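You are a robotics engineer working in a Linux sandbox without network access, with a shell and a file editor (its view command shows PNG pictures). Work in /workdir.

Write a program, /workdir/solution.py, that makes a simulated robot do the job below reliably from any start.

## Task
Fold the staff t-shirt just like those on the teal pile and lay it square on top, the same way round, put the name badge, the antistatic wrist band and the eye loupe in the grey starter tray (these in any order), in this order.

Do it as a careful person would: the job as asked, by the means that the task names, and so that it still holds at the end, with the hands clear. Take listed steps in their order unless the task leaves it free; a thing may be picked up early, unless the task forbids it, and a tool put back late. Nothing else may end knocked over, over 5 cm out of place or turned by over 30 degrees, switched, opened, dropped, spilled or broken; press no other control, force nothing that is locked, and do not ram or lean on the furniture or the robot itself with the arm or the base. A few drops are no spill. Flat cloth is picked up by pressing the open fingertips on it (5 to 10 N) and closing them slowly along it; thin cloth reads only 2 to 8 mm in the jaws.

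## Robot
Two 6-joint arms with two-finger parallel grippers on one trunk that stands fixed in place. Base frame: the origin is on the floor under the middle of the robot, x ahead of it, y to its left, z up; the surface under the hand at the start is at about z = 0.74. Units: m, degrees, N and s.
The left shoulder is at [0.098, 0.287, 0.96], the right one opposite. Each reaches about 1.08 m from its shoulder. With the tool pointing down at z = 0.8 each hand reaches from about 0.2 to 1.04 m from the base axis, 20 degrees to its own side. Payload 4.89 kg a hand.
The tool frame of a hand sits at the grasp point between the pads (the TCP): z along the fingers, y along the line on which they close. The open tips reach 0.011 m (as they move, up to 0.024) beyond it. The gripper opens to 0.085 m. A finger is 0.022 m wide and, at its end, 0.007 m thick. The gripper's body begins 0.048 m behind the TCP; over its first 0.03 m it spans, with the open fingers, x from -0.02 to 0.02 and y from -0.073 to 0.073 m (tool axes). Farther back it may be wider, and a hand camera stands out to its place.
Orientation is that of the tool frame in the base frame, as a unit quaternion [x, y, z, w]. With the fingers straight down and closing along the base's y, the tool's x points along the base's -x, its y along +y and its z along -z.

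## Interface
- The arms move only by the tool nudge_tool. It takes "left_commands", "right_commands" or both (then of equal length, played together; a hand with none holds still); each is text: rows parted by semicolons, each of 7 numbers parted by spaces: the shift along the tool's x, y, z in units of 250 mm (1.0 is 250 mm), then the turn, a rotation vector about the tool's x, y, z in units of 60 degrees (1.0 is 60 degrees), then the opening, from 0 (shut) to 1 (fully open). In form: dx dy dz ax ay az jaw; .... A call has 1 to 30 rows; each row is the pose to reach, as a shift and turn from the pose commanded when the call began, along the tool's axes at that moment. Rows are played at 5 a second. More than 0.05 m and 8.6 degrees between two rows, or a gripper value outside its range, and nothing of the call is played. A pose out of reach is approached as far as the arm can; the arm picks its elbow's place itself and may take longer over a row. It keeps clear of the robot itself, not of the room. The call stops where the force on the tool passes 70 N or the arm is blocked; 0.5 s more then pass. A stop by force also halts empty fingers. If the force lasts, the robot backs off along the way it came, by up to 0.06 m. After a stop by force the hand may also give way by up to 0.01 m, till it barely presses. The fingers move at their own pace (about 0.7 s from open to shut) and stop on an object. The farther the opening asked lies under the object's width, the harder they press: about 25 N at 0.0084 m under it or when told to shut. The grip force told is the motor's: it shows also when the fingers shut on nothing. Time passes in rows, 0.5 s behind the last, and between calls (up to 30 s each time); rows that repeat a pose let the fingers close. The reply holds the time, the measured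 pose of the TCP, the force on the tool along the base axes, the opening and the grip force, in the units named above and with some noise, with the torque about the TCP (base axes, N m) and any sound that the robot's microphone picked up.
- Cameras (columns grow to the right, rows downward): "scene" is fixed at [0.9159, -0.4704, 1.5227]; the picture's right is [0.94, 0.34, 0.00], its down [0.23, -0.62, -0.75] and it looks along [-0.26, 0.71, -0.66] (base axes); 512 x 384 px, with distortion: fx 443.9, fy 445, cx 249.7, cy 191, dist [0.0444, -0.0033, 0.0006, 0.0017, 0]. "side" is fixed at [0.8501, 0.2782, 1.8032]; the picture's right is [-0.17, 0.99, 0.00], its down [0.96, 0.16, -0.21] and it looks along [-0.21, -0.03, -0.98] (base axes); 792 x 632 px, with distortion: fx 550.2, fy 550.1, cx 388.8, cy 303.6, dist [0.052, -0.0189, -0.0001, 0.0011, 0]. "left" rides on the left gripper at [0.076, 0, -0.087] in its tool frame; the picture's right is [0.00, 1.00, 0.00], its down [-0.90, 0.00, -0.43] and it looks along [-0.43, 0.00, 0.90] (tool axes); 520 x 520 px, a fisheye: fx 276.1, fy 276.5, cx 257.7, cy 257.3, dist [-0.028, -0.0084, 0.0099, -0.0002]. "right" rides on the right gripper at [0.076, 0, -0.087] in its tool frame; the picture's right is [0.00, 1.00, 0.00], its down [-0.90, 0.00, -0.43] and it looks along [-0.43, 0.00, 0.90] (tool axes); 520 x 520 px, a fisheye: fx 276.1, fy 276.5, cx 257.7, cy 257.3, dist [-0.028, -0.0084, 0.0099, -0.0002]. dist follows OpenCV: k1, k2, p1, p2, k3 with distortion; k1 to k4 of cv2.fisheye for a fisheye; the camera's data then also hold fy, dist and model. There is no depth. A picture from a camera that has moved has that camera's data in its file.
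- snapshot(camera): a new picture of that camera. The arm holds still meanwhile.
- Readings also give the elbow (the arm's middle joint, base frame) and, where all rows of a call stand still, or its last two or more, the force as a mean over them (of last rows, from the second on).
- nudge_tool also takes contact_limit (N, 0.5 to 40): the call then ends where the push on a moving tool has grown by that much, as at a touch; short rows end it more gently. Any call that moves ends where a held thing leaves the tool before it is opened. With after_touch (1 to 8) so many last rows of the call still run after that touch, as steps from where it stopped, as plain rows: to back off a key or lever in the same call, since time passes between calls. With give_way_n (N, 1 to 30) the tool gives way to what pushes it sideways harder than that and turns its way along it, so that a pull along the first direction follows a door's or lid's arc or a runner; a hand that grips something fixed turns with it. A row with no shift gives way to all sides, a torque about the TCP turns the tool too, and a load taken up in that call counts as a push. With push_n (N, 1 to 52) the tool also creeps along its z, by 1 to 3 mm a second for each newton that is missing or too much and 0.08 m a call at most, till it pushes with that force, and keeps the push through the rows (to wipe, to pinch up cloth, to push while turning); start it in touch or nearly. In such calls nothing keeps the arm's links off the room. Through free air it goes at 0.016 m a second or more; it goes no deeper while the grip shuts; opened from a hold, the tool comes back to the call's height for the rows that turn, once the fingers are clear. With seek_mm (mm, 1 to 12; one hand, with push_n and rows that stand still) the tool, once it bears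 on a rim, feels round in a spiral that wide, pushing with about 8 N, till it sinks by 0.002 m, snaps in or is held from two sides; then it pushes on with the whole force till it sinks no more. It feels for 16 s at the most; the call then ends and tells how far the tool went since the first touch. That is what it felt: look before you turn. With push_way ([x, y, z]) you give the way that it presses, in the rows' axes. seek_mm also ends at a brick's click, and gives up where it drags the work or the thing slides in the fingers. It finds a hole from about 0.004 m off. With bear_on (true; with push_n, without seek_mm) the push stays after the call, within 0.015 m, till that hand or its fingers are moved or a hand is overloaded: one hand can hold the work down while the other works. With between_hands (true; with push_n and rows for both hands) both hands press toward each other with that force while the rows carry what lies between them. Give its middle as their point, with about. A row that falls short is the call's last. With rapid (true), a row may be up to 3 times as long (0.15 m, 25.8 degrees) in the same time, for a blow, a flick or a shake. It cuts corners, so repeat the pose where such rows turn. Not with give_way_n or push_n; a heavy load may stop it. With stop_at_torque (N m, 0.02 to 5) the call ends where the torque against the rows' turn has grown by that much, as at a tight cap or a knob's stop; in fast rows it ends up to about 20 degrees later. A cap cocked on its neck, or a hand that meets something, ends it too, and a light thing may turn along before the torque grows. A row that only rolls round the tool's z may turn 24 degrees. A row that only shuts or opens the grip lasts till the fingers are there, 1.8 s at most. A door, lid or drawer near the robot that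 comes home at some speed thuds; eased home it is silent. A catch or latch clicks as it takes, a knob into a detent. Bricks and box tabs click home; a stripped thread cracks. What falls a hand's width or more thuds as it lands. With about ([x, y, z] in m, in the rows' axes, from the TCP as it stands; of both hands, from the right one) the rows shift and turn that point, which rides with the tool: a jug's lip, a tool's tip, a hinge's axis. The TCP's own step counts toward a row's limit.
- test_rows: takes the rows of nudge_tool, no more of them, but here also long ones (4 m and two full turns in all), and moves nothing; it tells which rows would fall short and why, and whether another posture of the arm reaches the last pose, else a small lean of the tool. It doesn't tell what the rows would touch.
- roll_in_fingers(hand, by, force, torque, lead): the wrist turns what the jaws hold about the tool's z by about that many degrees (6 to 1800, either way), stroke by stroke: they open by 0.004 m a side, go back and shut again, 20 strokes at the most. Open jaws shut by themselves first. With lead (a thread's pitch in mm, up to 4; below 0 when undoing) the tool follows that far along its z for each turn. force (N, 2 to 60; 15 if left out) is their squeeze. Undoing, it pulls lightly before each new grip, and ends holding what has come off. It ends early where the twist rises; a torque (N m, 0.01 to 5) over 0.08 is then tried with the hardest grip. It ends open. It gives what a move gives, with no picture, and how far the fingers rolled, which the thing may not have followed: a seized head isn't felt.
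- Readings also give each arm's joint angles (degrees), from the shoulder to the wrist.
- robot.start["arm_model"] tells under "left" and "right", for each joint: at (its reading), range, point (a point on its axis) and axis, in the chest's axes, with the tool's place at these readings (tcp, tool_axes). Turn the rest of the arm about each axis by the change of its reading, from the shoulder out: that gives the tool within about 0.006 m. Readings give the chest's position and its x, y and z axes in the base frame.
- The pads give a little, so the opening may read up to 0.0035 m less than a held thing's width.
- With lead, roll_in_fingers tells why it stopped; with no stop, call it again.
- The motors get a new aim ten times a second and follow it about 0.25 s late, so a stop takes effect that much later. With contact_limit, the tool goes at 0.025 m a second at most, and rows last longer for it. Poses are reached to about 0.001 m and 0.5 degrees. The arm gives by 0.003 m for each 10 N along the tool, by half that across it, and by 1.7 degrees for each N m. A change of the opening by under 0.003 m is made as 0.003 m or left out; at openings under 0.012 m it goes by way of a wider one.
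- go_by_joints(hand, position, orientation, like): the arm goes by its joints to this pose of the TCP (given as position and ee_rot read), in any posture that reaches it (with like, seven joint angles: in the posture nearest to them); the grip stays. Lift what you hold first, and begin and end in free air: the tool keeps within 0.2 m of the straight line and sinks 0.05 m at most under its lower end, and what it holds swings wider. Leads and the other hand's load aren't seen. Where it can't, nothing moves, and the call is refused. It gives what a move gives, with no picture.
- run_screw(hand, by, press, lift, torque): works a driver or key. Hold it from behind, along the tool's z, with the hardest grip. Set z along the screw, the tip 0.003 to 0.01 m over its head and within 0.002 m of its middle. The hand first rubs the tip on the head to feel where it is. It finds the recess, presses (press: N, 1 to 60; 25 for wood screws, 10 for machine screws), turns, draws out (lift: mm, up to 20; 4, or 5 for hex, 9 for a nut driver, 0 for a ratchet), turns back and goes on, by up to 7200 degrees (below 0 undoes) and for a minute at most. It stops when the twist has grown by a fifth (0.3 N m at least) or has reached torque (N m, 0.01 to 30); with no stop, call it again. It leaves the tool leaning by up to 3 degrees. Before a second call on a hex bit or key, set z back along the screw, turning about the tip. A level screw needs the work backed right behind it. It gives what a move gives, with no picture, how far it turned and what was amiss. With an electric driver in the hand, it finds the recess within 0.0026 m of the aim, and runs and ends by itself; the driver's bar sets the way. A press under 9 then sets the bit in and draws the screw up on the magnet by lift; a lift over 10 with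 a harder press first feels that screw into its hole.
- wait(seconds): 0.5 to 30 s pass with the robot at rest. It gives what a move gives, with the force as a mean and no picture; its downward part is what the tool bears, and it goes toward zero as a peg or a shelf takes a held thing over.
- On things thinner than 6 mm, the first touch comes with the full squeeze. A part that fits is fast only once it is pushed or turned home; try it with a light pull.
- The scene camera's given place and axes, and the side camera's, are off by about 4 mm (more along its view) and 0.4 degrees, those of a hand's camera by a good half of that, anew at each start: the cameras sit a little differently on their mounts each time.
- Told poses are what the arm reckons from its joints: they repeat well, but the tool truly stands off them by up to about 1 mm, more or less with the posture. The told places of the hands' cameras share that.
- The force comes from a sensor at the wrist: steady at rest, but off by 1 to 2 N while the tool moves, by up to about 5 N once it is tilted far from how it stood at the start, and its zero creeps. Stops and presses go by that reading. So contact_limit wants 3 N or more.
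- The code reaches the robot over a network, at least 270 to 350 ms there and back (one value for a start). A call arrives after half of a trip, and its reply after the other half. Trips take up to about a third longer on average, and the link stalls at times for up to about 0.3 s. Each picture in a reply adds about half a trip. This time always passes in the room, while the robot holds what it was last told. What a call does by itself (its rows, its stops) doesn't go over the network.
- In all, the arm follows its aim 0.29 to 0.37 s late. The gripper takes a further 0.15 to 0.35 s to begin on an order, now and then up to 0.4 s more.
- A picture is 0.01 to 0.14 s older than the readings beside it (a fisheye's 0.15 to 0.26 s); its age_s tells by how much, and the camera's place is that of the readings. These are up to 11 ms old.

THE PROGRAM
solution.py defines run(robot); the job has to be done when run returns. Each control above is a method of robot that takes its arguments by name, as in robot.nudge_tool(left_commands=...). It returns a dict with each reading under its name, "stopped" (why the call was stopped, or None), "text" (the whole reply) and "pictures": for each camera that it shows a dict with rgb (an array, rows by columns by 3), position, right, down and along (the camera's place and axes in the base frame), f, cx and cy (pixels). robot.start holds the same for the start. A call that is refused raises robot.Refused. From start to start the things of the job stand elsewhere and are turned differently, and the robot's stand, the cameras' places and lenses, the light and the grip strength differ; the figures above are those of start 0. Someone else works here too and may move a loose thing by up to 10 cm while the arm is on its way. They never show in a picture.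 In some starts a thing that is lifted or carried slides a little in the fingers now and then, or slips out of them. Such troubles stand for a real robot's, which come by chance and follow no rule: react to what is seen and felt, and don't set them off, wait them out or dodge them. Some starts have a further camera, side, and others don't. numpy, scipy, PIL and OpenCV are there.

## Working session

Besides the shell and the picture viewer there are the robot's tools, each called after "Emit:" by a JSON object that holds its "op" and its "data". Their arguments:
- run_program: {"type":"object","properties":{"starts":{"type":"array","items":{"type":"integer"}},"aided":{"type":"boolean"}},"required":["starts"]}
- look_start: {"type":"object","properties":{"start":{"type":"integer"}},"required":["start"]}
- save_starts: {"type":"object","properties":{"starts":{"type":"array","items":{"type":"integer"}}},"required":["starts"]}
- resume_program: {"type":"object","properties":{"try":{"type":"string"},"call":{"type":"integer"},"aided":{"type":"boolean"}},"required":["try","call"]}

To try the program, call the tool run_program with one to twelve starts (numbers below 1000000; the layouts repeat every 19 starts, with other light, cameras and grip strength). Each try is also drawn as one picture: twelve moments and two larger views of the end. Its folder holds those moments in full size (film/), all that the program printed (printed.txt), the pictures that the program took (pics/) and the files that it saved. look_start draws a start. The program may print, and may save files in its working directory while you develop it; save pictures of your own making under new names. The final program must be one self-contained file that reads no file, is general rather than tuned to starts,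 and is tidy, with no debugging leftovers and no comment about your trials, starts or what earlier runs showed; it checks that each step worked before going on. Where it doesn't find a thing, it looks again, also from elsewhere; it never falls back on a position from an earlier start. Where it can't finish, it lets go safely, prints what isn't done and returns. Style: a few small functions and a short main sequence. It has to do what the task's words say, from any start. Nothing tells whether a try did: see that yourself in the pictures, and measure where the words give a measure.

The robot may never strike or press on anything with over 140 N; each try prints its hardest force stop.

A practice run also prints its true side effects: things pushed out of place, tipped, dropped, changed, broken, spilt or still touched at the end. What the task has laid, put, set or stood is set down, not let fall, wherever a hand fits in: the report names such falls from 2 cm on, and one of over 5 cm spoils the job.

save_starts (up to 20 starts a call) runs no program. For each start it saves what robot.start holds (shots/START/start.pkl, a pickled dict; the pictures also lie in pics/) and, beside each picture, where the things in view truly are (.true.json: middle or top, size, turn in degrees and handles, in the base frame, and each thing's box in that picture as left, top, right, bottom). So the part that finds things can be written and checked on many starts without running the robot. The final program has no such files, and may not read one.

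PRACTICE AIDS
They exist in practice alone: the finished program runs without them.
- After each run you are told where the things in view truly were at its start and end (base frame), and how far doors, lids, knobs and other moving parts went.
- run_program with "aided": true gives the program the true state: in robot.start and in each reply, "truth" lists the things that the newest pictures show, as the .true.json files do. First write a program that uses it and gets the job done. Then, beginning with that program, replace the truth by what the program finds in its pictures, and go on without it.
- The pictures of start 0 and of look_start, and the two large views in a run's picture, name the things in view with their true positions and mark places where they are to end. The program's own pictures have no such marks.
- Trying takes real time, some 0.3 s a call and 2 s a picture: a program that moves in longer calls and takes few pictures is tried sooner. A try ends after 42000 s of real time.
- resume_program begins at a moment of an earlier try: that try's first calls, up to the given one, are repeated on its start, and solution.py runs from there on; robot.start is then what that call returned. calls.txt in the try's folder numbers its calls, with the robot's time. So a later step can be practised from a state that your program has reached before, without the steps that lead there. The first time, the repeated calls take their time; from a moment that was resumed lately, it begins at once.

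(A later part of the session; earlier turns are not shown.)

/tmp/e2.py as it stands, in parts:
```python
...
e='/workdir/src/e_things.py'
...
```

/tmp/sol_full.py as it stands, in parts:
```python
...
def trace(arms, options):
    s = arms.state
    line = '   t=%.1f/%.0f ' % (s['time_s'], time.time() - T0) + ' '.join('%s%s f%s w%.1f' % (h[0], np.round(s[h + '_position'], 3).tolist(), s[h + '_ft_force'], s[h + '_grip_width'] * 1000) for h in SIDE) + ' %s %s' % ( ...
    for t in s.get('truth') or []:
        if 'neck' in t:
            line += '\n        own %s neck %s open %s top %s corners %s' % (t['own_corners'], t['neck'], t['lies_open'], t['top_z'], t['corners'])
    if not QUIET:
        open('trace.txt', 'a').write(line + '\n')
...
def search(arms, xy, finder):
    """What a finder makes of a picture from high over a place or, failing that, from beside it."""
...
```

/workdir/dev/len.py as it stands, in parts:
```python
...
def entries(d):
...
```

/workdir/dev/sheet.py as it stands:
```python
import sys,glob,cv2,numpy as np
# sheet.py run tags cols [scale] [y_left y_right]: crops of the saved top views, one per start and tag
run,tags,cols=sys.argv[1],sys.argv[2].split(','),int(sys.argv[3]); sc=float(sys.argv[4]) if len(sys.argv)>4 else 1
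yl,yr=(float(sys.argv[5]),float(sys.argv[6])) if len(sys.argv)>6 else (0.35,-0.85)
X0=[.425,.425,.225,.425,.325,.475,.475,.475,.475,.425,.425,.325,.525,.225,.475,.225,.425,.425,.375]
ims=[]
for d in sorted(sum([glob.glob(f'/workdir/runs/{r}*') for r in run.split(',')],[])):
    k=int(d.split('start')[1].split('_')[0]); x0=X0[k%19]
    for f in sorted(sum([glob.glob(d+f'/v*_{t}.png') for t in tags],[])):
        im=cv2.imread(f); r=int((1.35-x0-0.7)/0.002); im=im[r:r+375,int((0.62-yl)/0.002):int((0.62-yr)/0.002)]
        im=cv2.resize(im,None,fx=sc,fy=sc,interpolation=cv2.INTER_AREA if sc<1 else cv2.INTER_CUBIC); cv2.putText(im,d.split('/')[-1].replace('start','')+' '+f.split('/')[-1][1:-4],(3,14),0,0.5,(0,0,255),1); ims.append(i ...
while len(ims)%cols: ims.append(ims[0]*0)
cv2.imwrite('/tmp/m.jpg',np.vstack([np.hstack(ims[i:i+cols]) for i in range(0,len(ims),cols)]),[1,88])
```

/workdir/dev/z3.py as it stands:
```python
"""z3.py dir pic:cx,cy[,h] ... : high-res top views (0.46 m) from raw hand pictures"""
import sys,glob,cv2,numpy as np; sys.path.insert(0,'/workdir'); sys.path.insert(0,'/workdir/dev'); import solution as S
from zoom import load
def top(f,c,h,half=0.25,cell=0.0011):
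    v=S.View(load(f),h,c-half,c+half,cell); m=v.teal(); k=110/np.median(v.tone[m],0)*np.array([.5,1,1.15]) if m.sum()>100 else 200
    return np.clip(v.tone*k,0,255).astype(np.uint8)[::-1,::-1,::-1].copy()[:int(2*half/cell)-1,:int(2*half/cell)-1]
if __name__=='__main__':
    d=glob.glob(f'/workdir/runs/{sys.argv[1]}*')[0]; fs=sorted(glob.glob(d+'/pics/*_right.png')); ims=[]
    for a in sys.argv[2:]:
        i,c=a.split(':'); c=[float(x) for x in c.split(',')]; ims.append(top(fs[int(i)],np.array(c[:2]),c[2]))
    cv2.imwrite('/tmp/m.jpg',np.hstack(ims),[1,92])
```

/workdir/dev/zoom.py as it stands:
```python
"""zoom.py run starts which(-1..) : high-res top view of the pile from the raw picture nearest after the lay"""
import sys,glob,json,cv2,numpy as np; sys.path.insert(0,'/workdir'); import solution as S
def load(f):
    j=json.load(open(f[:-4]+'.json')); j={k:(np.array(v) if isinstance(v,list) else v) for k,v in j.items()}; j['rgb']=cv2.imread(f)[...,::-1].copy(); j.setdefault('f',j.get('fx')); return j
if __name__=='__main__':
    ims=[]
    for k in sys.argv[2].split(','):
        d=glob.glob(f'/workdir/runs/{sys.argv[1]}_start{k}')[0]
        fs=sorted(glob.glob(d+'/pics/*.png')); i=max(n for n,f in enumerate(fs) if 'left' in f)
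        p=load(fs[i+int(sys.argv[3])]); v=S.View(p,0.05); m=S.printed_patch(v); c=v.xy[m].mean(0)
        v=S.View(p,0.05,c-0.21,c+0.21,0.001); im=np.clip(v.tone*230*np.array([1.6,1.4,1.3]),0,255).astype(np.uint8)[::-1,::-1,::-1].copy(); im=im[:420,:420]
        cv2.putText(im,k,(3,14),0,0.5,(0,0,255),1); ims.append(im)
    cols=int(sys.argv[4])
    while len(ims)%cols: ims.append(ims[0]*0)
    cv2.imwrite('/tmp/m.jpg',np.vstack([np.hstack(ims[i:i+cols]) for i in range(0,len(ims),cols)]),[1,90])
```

View /tmp/m.jpg

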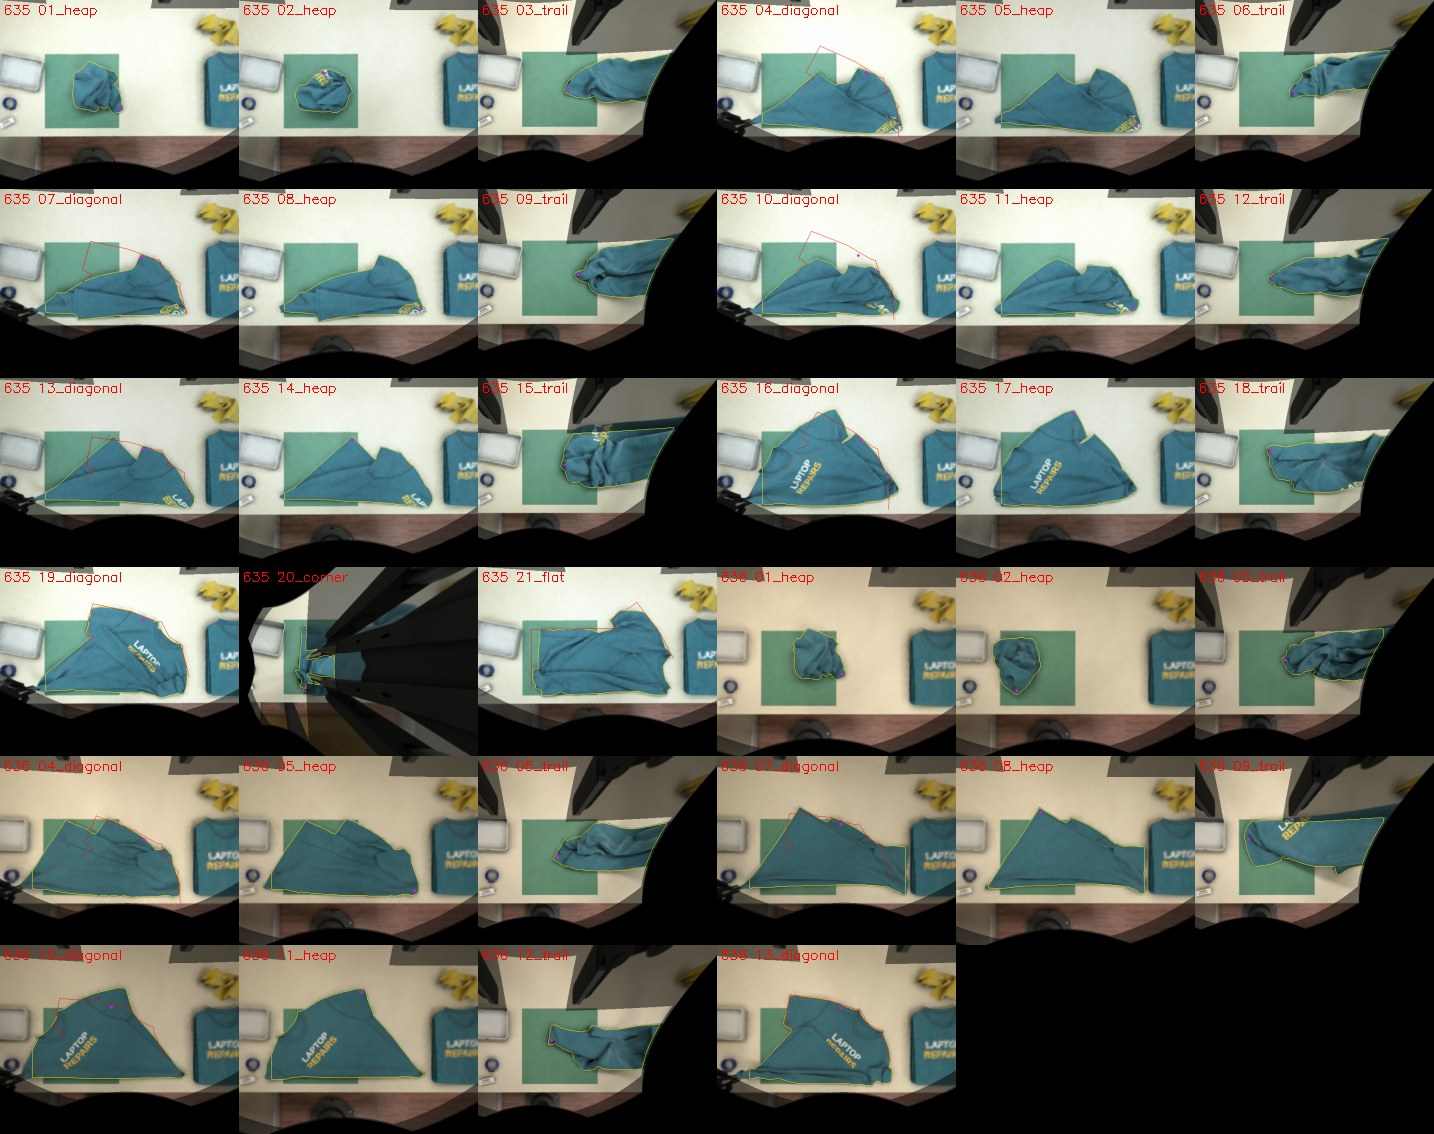

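```bash
cd /workdir; cat > dev/far.py <<'EOF'
import sys,glob,re,cv2,numpy as np; sys.path.insert(0,'/workdir'); sys.path.insert(0,'/workdir/dev'); import solution as S
from zoom import load
S.QUIET=True
ims=[]
for d in sorted(glob.glob('/workdir/runs/0[2-4]*')):
    V=sorted(glob.glob(d+'/v*.png')); tags=[v.split('_')[-1][:-4] for v in V]
    H=[i for i,t in enumerate(tags) if t=='heap']
    if not any(i and tags[i-1]=='diagonal' for i in H): continue
    # truth at each high survey
    T=[]; last=None
    for l in open(d+'/trace.txt'):
        if l.startswith('   t='): last=np.array(eval(l.split(' r')[1].split(' f')[0])); T.append([last,None])
        elif l.startswith('        own'): T[-1][1]=np.array(eval(l.split('own ')[1].split(' neck')[0]))
    T=[t for t in T if abs(t[0][2]-1.2837)<0.003 and abs(t[0][1]+0.15)<0.01]
    if len(T)!=len(H): print(d,'mismatch',len(T),len(H)); continue
    for i,(p,own) in zip(H,T):
        if not(i and tags[i-1]=='diagonal') or own is None: continue
        im=cv2.imread(V[i])[::-1,::-1]; edge=(im==(0,255,255)).all(-1); dot=np.argwhere((im==(255,0,255)).all(-1)).mean(0)*0.002+(0.1,-1.0)
        P=np.argwhere(edge)*0.002+(0.1,-1.0); out=[]
        name=lambda q:'HHCC'[np.linalg.norm(own[:,:2]-q,axis=1).argmin()]+'%2.0f'%(100*np.linalg.norm(own[:,:2]-q,axis=1).min())
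        show=im.copy()
        for s,col in zip((0,-0.2,-0.35,-0.5),((0,0,0),(255,255,255),(0,0,255),(0,255,0))):
            q=P[(P@(1,s)).argmax()]; out.append(name(q)); cv2.circle(show,tuple(int(v) for v in ((q-(0.1,-1.0))/0.002)[::-1]),6+int(-s*20),col,2)
        print(d[14:],i,'was',name(dot),'far',out)
        show=cv2.resize(show[::-1,::-1][110:560,130:700],None,fx=.35,fy=.35,interpolation=cv2.INTER_AREA); cv2.putText(show,d[14:].replace('start','')+' %d'%i,(3,12),0,0.4,(0,0,255),1); ims.append(show)
while len(ims)%7: ims.append(ims[0]*0)
cv2.imwrite('/tmp/m.jpg',np.vstack([np.hstack(ims[i:i+7]) for i in range(0,len(ims),7)]),[1,88])
EOF
python3 dev/far.py; grep -h "^# sleeve" runs/049_start63[56]/trace.txt | tr '\n' ' '
```

```text
049_start635 4 was C22 far ['C 2', 'C 2', 'C 2', 'C 5']
049_start635 7 was C25 far ['C 2', 'C 1', 'C 2', 'C 7']
049_start635 10 was C21 far ['H13', 'C 5', 'C 5', 'C 5']
049_start635 13 was C17 far ['C17', 'C17', 'C 7', 'C 7']
049_start635 16 was C 3 far ['C 2', 'C 2', 'C 2', 'C 3']
049_start636 4 was C19 far ['C 2', 'C 1', 'C 1', 'C 4']
049_start636 7 was H 2 far ['H 1', 'H 1', 'C 0', 'C 2']
049_start636 10 was C 2 far ['C 2', 'C 2', 'C 3', 'C 3']
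# sleeve 0.006 # sleeve 0.006 # sleeve 0.007 # sleeve 0.006 # sleeve 0.004 # sleeve 0.005 # sleeve 0.006 # sleeve 0.006 
```

```bash
cd /workdir; for k in 632 636; do echo == $k; grep -v "^        own" runs/049_start$k/trace.txt | awk '/# PILE home/{p=1} p{print}' | grep -v "^# tray\|^# name\|^# wrist" | sed 's/ r\[.*w[0-9.]* / /' | tail -42 | cut -c1-130; done
```

```text
== 632
   t=440.6/7357 l[0.638, 0.4, 0.768] f[2.1, 0.0, 0.2] w37.3  
   t=444.0/7361 l[0.776, 0.466, 0.812] f[2.4, 0.0, -0.9] w37.3  
   t=447.3/7365 l[0.776, 0.465, 0.772] f[1.9, 0.0, 0.8] w37.3 lies on the
   t=450.1/7368 l[0.772, 0.432, 0.854] f[2.4, 0.0, -0.3] w48.8  
   t=454.1/7371 l[0.743, 0.261, 1.065] f[0.3, -0.2, -0.5] w84.8  
# eye loupe False 0.504 [0.692, 0.148] 90
   t=461.4/7380 l[0.692, 0.132, 0.887] f[2.7, 0.6, -0.5] w84.8  
# eye loupe False 0.595 [0.75, 0.13] 90
   t=463.7/7383 l[0.75, 0.116, 0.886] f[2.3, 0.1, -0.3] w84.8  
# eye loupe False 0.562 [0.699, 0.139] 90
   t=466.1/7385 l[0.699, 0.124, 0.886] f[2.4, 0.5, -0.5] w84.8  
# eye loupe False 0.567 [0.695, 0.141] 90
   t=468.4/7394 l[0.695, 0.135, 0.808] f[2.3, 0.4, 0.4] w62.8  
   t=471.0/7439 l[0.695, 0.135, 0.77] f[2.2, 0.3, 0.9] w62.8 {'contact_limit': 6} 
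   t=477.6/7570 l[0.695, 0.135, 0.77] f[2.3, 0.2, 0.6] w23.6  
   t=480.3/7618 l[0.695, 0.104, 0.851] f[2.0, 0.0, -0.6] w49.7  
   t=484.1/7631 l[0.742, 0.26, 1.065] f[0.0, -0.3, -1.1] w85.1  
# eye loupe False 0.528 [0.742, 0.126] 90
   t=490.7/7639 l[0.753, 0.116, 0.886] f[1.4, 1.4, 0.4] w85.1  
# eye loupe False 0.565 [0.741, 0.125] 90
   t=493.0/7652 l[0.746, 0.121, 0.808] f[1.0, 1.0, 1.0] w63.2  
   t=495.8/7701 l[0.745, 0.121, 0.769] f[1.5, 1.9, 4.0] w63.5 {'contact_limit': 6} 
   t=499.0/7761 l[0.745, 0.12, 0.772] f[0.6, -0.8, 8.0] w24.8  
   t=502.6/7820 l[0.767, 0.098, 0.851] f[1.2, 0.5, -0.3] w49.7  
   t=505.4/7832 l[0.743, 0.258, 1.065] f[0.7, -0.5, -0.9] w85.1  
# eye loupe False 0.564 [0.641, 0.114] 90
   t=514.1/7841 l[0.63, 0.104, 0.885] f[2.3, -0.6, -1.0] w85.1  
# eye loupe False 0.489 [0.628, 0.016] 90
   t=517.1/7844 l[0.608, 0.081, 0.968] f[2.3, -0.7, -1.8] w85.1  
   t=522.1/7847 l[0.741, 0.261, 1.063] f[0.4, -0.2, -0.5] w85.1  
# eye loupe False 0.52 [0.641, 0.114] 90
   t=528.6/7855 l[0.655, 0.11, 0.888] f[0.1, 0.4, 0.6] w85.1  
# eye loupe False 0.564 [0.686, 0.144] 90
   t=530.9/7857 l[0.7, 0.14, 0.886] f[0.3, 1.0, 0.3] w85.1  
# eye loupe False 0.562 [0.691, 0.147] 90
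   t=533.3/7864 l[0.697, 0.145, 0.808] f[0.5, 1.0, 0.0] w63.2  
   t=535.9/7890 l[0.697, 0.145, 0.769] f[0.6, 1.9, 2.7] w63.5 {'contact_limit': 6} 
   t=538.4/7920 l[0.697, 0.146, 0.769] f[0.6, 0.4, 2.2] w22.9  
   t=541.4/7957 l[0.727, 0.137, 0.851] f[0.8, 1.0, 0.1] w50.0  
   t=543.9/7968 l[0.743, 0.261, 1.063] f[0.2, -0.1, -0.6] w84.8  
# eye loupe False 0.482 [0.696, 0.152] 90
# eye loupe True 0.857 [0.776, 0.469] 90
== 636
# eye loupe False 0.904 [0.618, 0.409] 90
   t=471.3/8093 l[0.618, 0.406, 0.807] f[0.1, -0.7, 1.5] w63.3  
   t=473.9/8095 l[0.619, 0.407, 0.768] f[0.8, -0.8, 1.4] w63.3 {'contact_limit': 6} 
   t=476.2/8097 l[0.619, 0.407, 0.768] f[0.6, -0.7, 1.8] w37.7  
   t=479.2/8101 l[0.734, 0.371, 0.812] f[-0.3, -0.5, 1.0] w37.7  
   t=482.6/8106 l[0.734, 0.371, 0.772] f[0.3, -0.3, 2.2] w37.7 lies on the
   t=485.4/8109 l[0.733, 0.357, 0.86] f[0.5, -0.5, 0.8] w49.2  
   t=489.1/8112 l[0.696, 0.26, 1.064] f[-0.2, -0.7, 0.9] w85.1  
# eye loupe False 0.57 [0.778, 0.044] 90
   t=496.6/8121 l[0.778, 0.042, 0.887] f[0.0, -0.6, 1.5] w85.1  
# eye loupe False 0.508 [0.785, 0.044] 90
   t=499.0/8129 l[0.785, 0.044, 0.807] f[-0.5, -0.7, 1.3] w63.3  
   t=501.8/8171 l[0.784, 0.043, 0.768] f[0.0, -0.6, 3.8] w63.6 {'contact_limit': 6} 
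   t=504.1/8214 l[0.784, 0.043, 0.77] f[-2.0, -0.6, 8.0] w25.2  
   t=508.4/8282 l[0.785, 0.04, 0.856] f[0.6, -0.6, 0.9] w50.0  
   t=512.2/8298 l[0.695, 0.259, 1.064] f[0.0, -0.8, 0.5] w84.7  
# eye loupe False 0.563 [0.647, 0.074] 90
   t=518.5/8307 l[0.648, 0.073, 0.886] f[-0.5, -0.4, 1.1] w84.7  
# eye loupe False 0.544 [0.592, -0.022] 90
   t=521.0/8309 l[0.593, -0.024, 0.887] f[0.4, -0.7, 0.7] w84.7  
# eye loupe False 0.542 [0.623, -0.071] 90
   t=523.4/8312 l[0.624, -0.072, 0.887] f[-0.2, -0.7, 1.0] w84.7  
# eye loupe False 0.574 [0.725, 0.009] 90
   t=526.3/8315 l[0.627, -0.074, 0.977] f[-0.1, -0.7, 0.5] w84.7  
   t=529.2/8317 l[0.698, 0.26, 1.064] f[0.2, -0.7, 0.2] w84.7  
# eye loupe False 0.561 [0.647, 0.074] 90
   t=537.6/8327 l[0.647, 0.073, 0.885] f[0.1, -0.1, 1.1] w84.7  
# eye loupe False 0.527 [0.652, 0.075] 90
   t=540.0/8338 l[0.651, 0.075, 0.807] f[-0.2, -0.3, 1.3] w62.9  
   t=542.9/8387 l[0.652, 0.075, 0.775] f[-0.8, -0.2, 4.5] w63.3 lies on the 
   t=545.8/8437 l[0.649, 0.072, 0.864] f[0.5, -0.5, 0.1] w75.9  
   t=550.6/8459 l[0.696, 0.26, 1.065] f[0.1, -1.1, 0.2] w85.1  
# eye loupe False 0.506 [0.651, 0.074] 90
   t=556.9/8468 l[0.653, 0.072, 0.887] f[-0.3, -0.9, 1.0] w85.1  
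# eye loupe False 0.506 [0.623, -0.045] 90
   t=559.4/8471 l[0.624, -0.045, 0.886] f[-0.1, -0.9, 0.7] w85.1  
# eye loupe False 0.599 [0.69, 0.074] 90
   t=562.2/8474 l[0.692, 0.073, 0.886] f[-0.2, -0.9, 0.9] w85.1  
# eye loupe False 0.473 [0.652, 0.076] 90
   t=565.1/8476 l[0.694, 0.073, 0.977] f[-0.4, -0.9, 0.8] w85.1  
   t=567.5/8478 l[0.696, 0.259, 1.065] f[0.1, -1.1, 0.7] w85.1  
# eye loupe False 0.526 [0.65, 0.074] 90
```

```bash
cd /workdir; cat > /tmp/v3.py <<'EOF'
import sys,glob,re,numpy as np; sys.path.insert(0,'/workdir/dev')
import importlib; L=importlib.import_module('len')
for d in sorted(glob.glob('/workdir/runs/04[79]*')):
    E=L.entries(d); txt=open(d+'/printed.txt').read(); m=re.search(r'double (\d+) w .* l ([\d.]+)',txt); s=re.findall(r'strip (\d+) w .* l ([\d.]+)',txt)
    if not m: continue
    js=[j for j,e in enumerate(E) if 'c' in e and abs(e['r'][2]-1.184)<0.003]
    lift=[j for j,e in enumerate(E) if 'c' in e and E[j-1]['push'] and 1.05<e['r'][2]<1.1 and 1.05<e['l'][2]<1.1 and max(e['w'])<20]
    if not lift: continue
    j=lift[-1]; n=lambda i:E[i]['neck']; hy=lambda i:E[i]['own'][:2,1].round(3)
    k=[x for x in js if x>j][0]; e=E[k]; c=e['c'][np.argsort(np.linalg.norm(e['c']-e['neck'],axis=1))]
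    print(d[14:].replace('_start',' '),s[-1],m[1],m[2],'true %.3f'%np.linalg.norm((e['neck']-c[2:].mean(0))[:2]),'drag',[round(float(n(i)[1]-n(j-1)[1]),3) for i in (j,j+1,k)],'dx %.3f'%(n(k)[0]-n(j-1)[0]),'hand-neck0 %.3f'%((E[j+1]['l'][1]+E[j+1]['r'][1])/2-n(j-1)[1]),'hem-neck',(hy(k)-n(k)[1]).round(3),'w',E[j]['w'],E[j+1]['w'])
EOF
python3 /tmp/v3.py; python3 - <<'EOF'
import glob,re,collections,numpy as np
D=collections.defaultdict(list)
for f in glob.glob('/workdir/runs/*/trace.txt'):
    for l in open(f):
        m=re.match(r'# (eye loupe|name badge|wrist band|tray) (True|False) ([\d.]+) \[([-\d.]+), ([-\d.]+)',l)
        if m: D[m[1],m[2]].append((float(m[3]),float(m[5])))
for k,v in D.items():
    v=np.array(v); print(k,np.histogram(v[v[:,1]>0.17,0],np.arange(0,1.3,0.05))[0])
EOF
```

```text
('tray', 'False') [  0   0   0   0   0   0   0   0   0   0   0   0   0  20  44  89 117  41
   0   0   0   0   0   0   0]
('name badge', 'False') [  0   3  15   6   0   6 111   3   1   2   0   1   1   1   2   0   6 150
  35   4   4   0   0   0   0]
('wrist band', 'False') [32  5  0  0  0  0  0  0  3 13 32 87 50 25 30  0  0  0  0  0  0  0  0  0
  0]
('eye loupe', 'False') [ 10   0   0   0   0   2   0   0   0   2   0   0   0   0   0   0   3 143
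 138   0   0   0   0   0   0]
('name badge', 'True') [ 0  0  0  0  0  0  0  0  1  1  1  1  4 10  9  9 16  8  9 22  5 13 26 12
  6]
('wrist band', 'True') [ 0  0  0  0  0  0  0  0  0  0  0  3 14 59 49  0  0  0  0  0  0  0  0  0
  0]
('eye loupe', 'True') [ 0  0  0  0  0  0  0  0  0  0  0  0  0  0  0  0  9 34  8  0  0  0  0  0
  0]Traceback (most recent call last):
  File "/tmp/v3.py", line 10, in <module>
    k=[x for x in js if x>j][0]; e=E[k]; c=e['c'][np.argsort(np.linalg.norm(e['c']-e['neck'],axis=1))]
      ~~~~~~~~~~~~~~~~~~~~~~^^^
IndexError: list index out of range
```

```bash
cd /workdir; sed -i "s/and max(e\['w'\])<20\]/and max(e['w'])<20 and abs(e['l'][1]-e['r'][1])<0.06 and e['l'][1]>0]/; s/k=\[x for x in js if x>j\]\[0\]/k=([x for x in js if x>j] or [j+2])[0]/" /tmp/v3.py; python3 /tmp/v3.py
```

```text
047 608 ('90', '0.666') 90 0.385 true 0.358 drag [0.16, 0.16, 0.16] dx -0.005 hand-neck0 0.296 hem-neck [0.087 0.1  ] w (3.6, 6.0) (3.6, 6.0)
047 609 ('90', '0.666') 91 0.373 true 0.348 drag [0.166, 0.159, 0.159] dx -0.010 hand-neck0 0.288 hem-neck [0.077 0.1  ] w (3.9, 3.9) (3.9, 3.9)
047 610 ('91', '0.668') 91 0.371 true 0.349 drag [0.17, 0.165, 0.165] dx 0.000 hand-neck0 0.287 hem-neck [0.063 0.068] w (4.8, 3.1) (4.8, 3.1)
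047 612 ('90', '0.668') 87 0.376 true 0.349 drag [0.167, 0.165, 0.165] dx 0.003 hand-neck0 0.281 hem-neck [0.078 0.107] w (2.4, 5.2) (2.4, 5.2)
047 614 ('89', '0.669') 89 0.379 true 0.350 drag [0.167, 0.164, 0.164] dx -0.010 hand-neck0 0.291 hem-neck [0.078 0.103] w (3.6, 4.4) (3.6, 4.4)
047 617 ('90', '0.669') 91 0.367 true 0.345 drag [0.174, 0.169, 0.169] dx -0.005 hand-neck0 0.288 hem-neck [0.047 0.084] w (4.8, 4.8) (4.8, 4.8)
047 620 ('90', '0.666') 81 0.355 true 0.338 drag [0.17, 0.164, 0.164] dx -0.001 hand-neck0 0.295 hem-neck [0.065 0.081] w (3.6, 6.4) (3.6, 6.4)
047 625 ('90', '0.672') 90 0.382 true 0.356 drag [0.163, 0.158, 0.161] dx -0.008 hand-neck0 0.285 hem-neck [0.086 0.096] w (4.0, 4.3) (4.0, 4.3)
047 626 ('91', '0.664') 92 0.378 true 0.254 drag [0.124, -0.275, -0.273] dx 0.283 hand-neck0 -0.271 hem-neck [ 0.031 -0.047] w (6.5, 5.3) (5.6, 4.8)
049 627 ('87', '0.667') 87 0.384 true 0.358 drag [0.162, 0.157, 0.157] dx 0.013 hand-neck0 0.283 hem-neck [0.095 0.092] w (4.0, 6.0) (4.0, 6.0)
049 628 ('90', '0.665') 89 0.377 true 0.179 drag [0.093, -0.331, -0.336] dx 0.258 hand-neck0 -0.330 hem-neck [-0.068 -0.029] w (6.5, 7.6) (6.5, 7.2)
049 630 ('92', '0.667') 89 0.382 true 0.245 drag [0.085, -0.317, -0.317] dx 0.286 hand-neck0 -0.322 hem-neck [0.06  0.188] w (6.7, 7.7) (6.1, 7.2)
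049 631 ('90', '0.673') 86 0.379 true 0.352 drag [0.165, 0.16, 0.16] dx -0.003 hand-neck0 0.271 hem-neck [0.067 0.099] w (5.3, 6.0) (5.6, 6.0)
049 632 ('89', '0.677') 72 0.368 true 0.343 drag [0.164, 0.152, 0.137] dx -0.023 hand-neck0 0.273 hem-neck [0.089 0.05 ] w (2.3, 6.5) (2.3, 6.5)
049 633 ('89', '0.67') 87 0.376 true 0.351 drag [0.162, 0.153, 0.153] dx -0.002 hand-neck0 0.273 hem-neck [0.08  0.087] w (4.3, 3.1) (4.3, 3.1)
049 639 ('88', '0.66') 83 0.355 true 0.206 drag [0.147, -0.282, -0.284] dx 0.145 hand-neck0 -0.269 hem-neck [ 0.027 -0.042] w (7.6, 7.6) (7.3, 7.3)
049 642 ('87', '0.658') 89 0.371 true 0.347 drag [0.162, 0.156, 0.156] dx -0.002 hand-neck0 0.285 hem-neck [0.089 0.087] w (4.0, 6.7) (4.0, 7.3)
049 644 ('89', '0.671') 88 0.378 true 0.192 drag [0.101, -0.333, -0.326] dx 0.222 hand-neck0 -0.335 hem-neck [ 0.062 -0.081] w (6.3, 9.3) (6.0, 8.1)
049 645 ('91', '0.671') 88 0.367 true 0.181 drag [0.118, -0.295, -0.284] dx 0.271 hand-neck0 -0.303 hem-neck [ 0.018 -0.087] w (10.9, 10.2) (9.9, 9.9)
```

```bash
cd /workdir; cat > dev/z6.py <<'EOF'
"""top views of the pile at each look after a push"""
import sys,glob,cv2,numpy as np; sys.path.insert(0,'/workdir'); sys.path.insert(0,'/workdir/dev'); import solution as S
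from zoom import load
from z3 import top
ims=[]
for k in sys.argv[2:]:
    d=f'/workdir/runs/{sys.argv[1]}_start{k}'; n=0
    for f in sorted(glob.glob(d+'/pics/*_right.png')):
        p=load(f)
        if abs(p['position'][2]-1.211)<0.006 and p['position'][1]<-0.25:
            c=p['position'][:2]+[0.056,0]; im=top(f,c,0.033,0.21,0.0018); cv2.putText(im,f'{k} {c.round(2)}',(3,14),0,0.45,(0,0,255),1); ims.append(im); n+=1
    while len(ims)%6: ims.append(ims[0]*0)
cv2.imwrite('/tmp/m.jpg',np.vstack([np.hstack(ims[i:i+6]) for i in range(0,len(ims),6)]),[1,90])
EOF
python3 dev/z6.py 049 627 633 644 642
```

```text
(no output)
```

View /tmp/m.jpg

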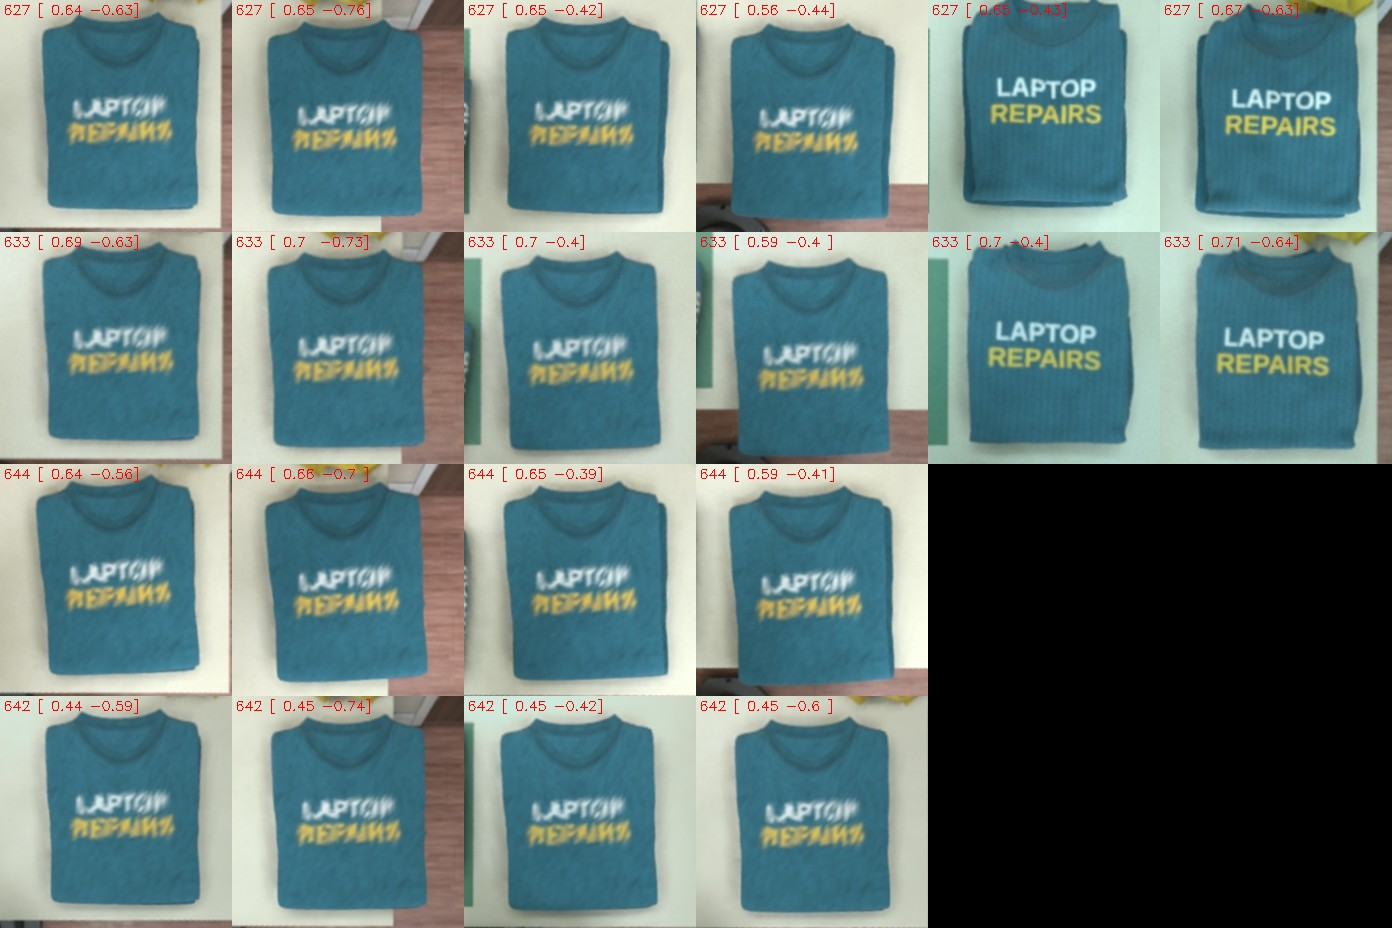

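```bash
cd /workdir; awk '/# PILE past/{p=1} p{print} /# PILE home/{if(p)exit}' runs/049_start630/trace.txt | sed 's/ corners.*//; s/ f\[[^]]*\]//g' | cut -c1-170 | tail -44; python3 dev/sheet.py 049_start630,049_start628,049_start642,049_start632 past,clear 4 0.55
```

```text
        own [[0.868, -0.219, 0.741], [0.676, -0.091, 0.75], [0.871, -0.22, 0.781], [0.821, -0.311, 0.798]] neck [0.892, -0.281, 0.742] open 0.22 top 0.83
   t=298.2/7169 l[0.664, -0.173, 0.813] w2.9 r[0.694, -0.394, 0.8] w0.0 {'push_n': 7, 'push_way': [0.0, 0.0, 1.0]} 
        own [[0.868, -0.219, 0.741], [0.675, -0.091, 0.75], [0.871, -0.22, 0.781], [0.821, -0.311, 0.798]] neck [0.892, -0.281, 0.742] open 0.22 top 0.831
   t=300.2/7226 l[0.665, -0.174, 0.814] w2.9 r[0.702, -0.395, 0.82] w55.7  
        own [[0.868, -0.219, 0.741], [0.674, -0.092, 0.75], [0.871, -0.22, 0.781], [0.822, -0.311, 0.8]] neck [0.892, -0.281, 0.742] open 0.22 top 0.832
   t=303.2/7307 l[0.665, -0.174, 0.814] w2.9 r[0.702, -0.394, 0.806] w0.0 {'push_n': 7, 'push_way': [0.0001, -0.0028, 1.0]} 
        own [[0.868, -0.219, 0.741], [0.674, -0.092, 0.75], [0.871, -0.22, 0.781], [0.822, -0.311, 0.8]] neck [0.892, -0.281, 0.742] open 0.22 top 0.832
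   t=306.3/7386 l[0.665, -0.174, 0.814] w2.9 r[0.701, -0.394, 0.896] w33.9  
        own [[0.868, -0.219, 0.741], [0.674, -0.092, 0.75], [0.871, -0.22, 0.781], [0.822, -0.311, 0.8]] neck [0.892, -0.281, 0.742] open 0.22 top 0.832
   t=308.6/7432 l[0.658, -0.139, 1.051] w0.0 r[0.544, -0.438, 1.059] w33.9  stopped in row 7 (left hand): the held thing left the tool; the commanded pose is now the meas
        own [[0.867, -0.219, 0.741], [0.674, -0.091, 0.75], [0.872, -0.219, 0.778], [0.824, -0.308, 0.801]] neck [0.892, -0.28, 0.743] open 0.22 top 0.87
   t=311.6/7443 l[0.656, -0.135, 1.141] w33.9 r[0.544, -0.438, 1.149] w33.9  
        own [[0.867, -0.219, 0.741], [0.674, -0.091, 0.75], [0.872, -0.219, 0.778], [0.824, -0.308, 0.801]] neck [0.892, -0.28, 0.743] open 0.22 top 0.87
   t=316.7/7447 l[0.449, 0.299, 1.102] w33.9 r[0.627, -0.202, 1.224] w85.1  
        own [[0.867, -0.219, 0.741], [0.674, -0.091, 0.75], [0.872, -0.219, 0.778], [0.824, -0.308, 0.801]] neck [0.892, -0.28, 0.743] open 0.22 top 0.87
   t=319.3/7450 l[0.45, 0.3, 1.104] w33.9 r[0.66, -0.137, 1.224] w85.1  
        own [[0.867, -0.219, 0.741], [0.674, -0.091, 0.75], [0.872, -0.219, 0.778], [0.824, -0.308, 0.801]] neck [0.892, -0.28, 0.743] open 0.22 top 0.87
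# pinching -1 [0.878, -0.212, 0.76] 0.0 0 0
   t=323.8/7471 l[0.45, 0.3, 1.105] w33.9 r[0.878, -0.211, 0.786] w59.2  
        own [[0.867, -0.22, 0.741], [0.674, -0.091, 0.75], [0.872, -0.218, 0.763], [0.828, -0.305, 0.799]] neck [0.891, -0.278, 0.744] open 0.22 top 0.87
   t=329.2/7607 l[0.45, 0.3, 1.105] w33.9 r[0.878, -0.211, 0.774] w8.3 {'push_n': 7, 'push_way': [-0.002, -0.006, 1.0]} 
        own [[0.864, -0.215, 0.741], [0.674, -0.091, 0.749], [0.866, -0.211, 0.752], [0.844, -0.294, 0.795]] neck [0.892, -0.259, 0.746] open 0.22 top 0.869
   t=331.6/7677 l[0.45, 0.3, 1.195] w33.9 r[0.878, -0.211, 0.774] w8.3  
        own [[0.864, -0.215, 0.741], [0.674, -0.091, 0.749], [0.866, -0.211, 0.752], [0.844, -0.294, 0.795]] neck [0.892, -0.259, 0.746] open 0.22 top 0.869
   t=337.7/7772 l[0.45, 0.3, 1.104] w33.9 r[0.659, 0.066, 1.537] w6.4  
        own [[0.682, 0.135, 0.959], [0.649, 0.061, 0.935], [0.671, 0.078, 1.517], [0.731, 0.08, 1.432]] neck [0.677, 0.111, 1.468] open 0.07 top 1.553
   t=342.1/7832 l[0.45, 0.3, 1.104] w33.9 r[0.676, 0.019, 0.844] w6.4  
        own [[0.619, 0.134, 0.743], [0.636, 0.034, 0.743], [0.664, 0.012, 0.821], [0.7, -0.026, 0.781]] neck [0.666, 0.051, 0.796] open 0.11 top 0.861
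   t=345.2/7867 l[0.45, 0.3, 1.104] w33.9 r[0.676, 0.019, 0.934] w34.4  
        own [[0.619, 0.134, 0.743], [0.636, 0.034, 0.743], [0.667, 0.016, 0.826], [0.701, -0.026, 0.782]] neck [0.668, 0.053, 0.797] open 0.11 top 0.866
   t=348.7/7873 l[0.45, 0.3, 1.104] w33.9 r[0.629, -0.201, 1.225] w85.1  
        own [[0.619, 0.134, 0.743], [0.636, 0.034, 0.743], [0.667, 0.016, 0.826], [0.701, -0.026, 0.782]] neck [0.668, 0.053, 0.797] open 0.11 top 0.866
   t=356.3/7925 l[0.45, 0.3, 1.104] w33.9 r[0.643, -0.272, 0.76] w86.4  
        own [[0.609, 0.045, 0.752], [0.611, -0.077, 0.744], [0.644, -0.133, 0.815], [0.689, -0.157, 0.771]] neck [0.638, -0.089, 0.795] open 0.14 top 0.845
   t=360.1/7986 l[0.45, 0.3, 1.104] w33.9 r[0.646, -0.479, 0.759] w85.6  
        own [[0.583, -0.154, 0.751], [0.604, -0.281, 0.744], [0.64, -0.336, 0.814], [0.687, -0.358, 0.771]] neck [0.632, -0.292, 0.794] open 0.14 top 0.845
   t=362.1/8019 l[0.45, 0.3, 1.104] w33.9 r[0.643, -0.457, 0.899] w85.1  
        own [[0.588, -0.157, 0.746], [0.605, -0.279, 0.743], [0.639, -0.33, 0.814], [0.686, -0.355, 0.771]] neck [0.633, -0.287, 0.794] open 0.14 top 0.845
   t=366.0/8026 l[0.45, 0.3, 1.104] w33.9 r[0.663, -0.634, 1.125] w85.1  
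        own [[0.588, -0.157, 0.746], [0.605, -0.279, 0.743], [0.639, -0.33, 0.814], [0.686, -0.355, 0.771]] neck [0.633, -0.287, 0.794] open 0.14 top 0.845
# pile 0.003
   t=368.7/8029 l[0.45, 0.3, 1.104] w33.9 r[0.65, -0.628, 1.143] w85.1  
        own [[0.588, -0.157, 0.746], [0.605, -0.279, 0.743], [0.639, -0.33, 0.814], [0.686, -0.355, 0.771]] neck [0.633, -0.287, 0.794] open 0.14 top 0.845
# PILE home [0.633, -0.629] 178.333 [0.28, 0.352] 0.038
```

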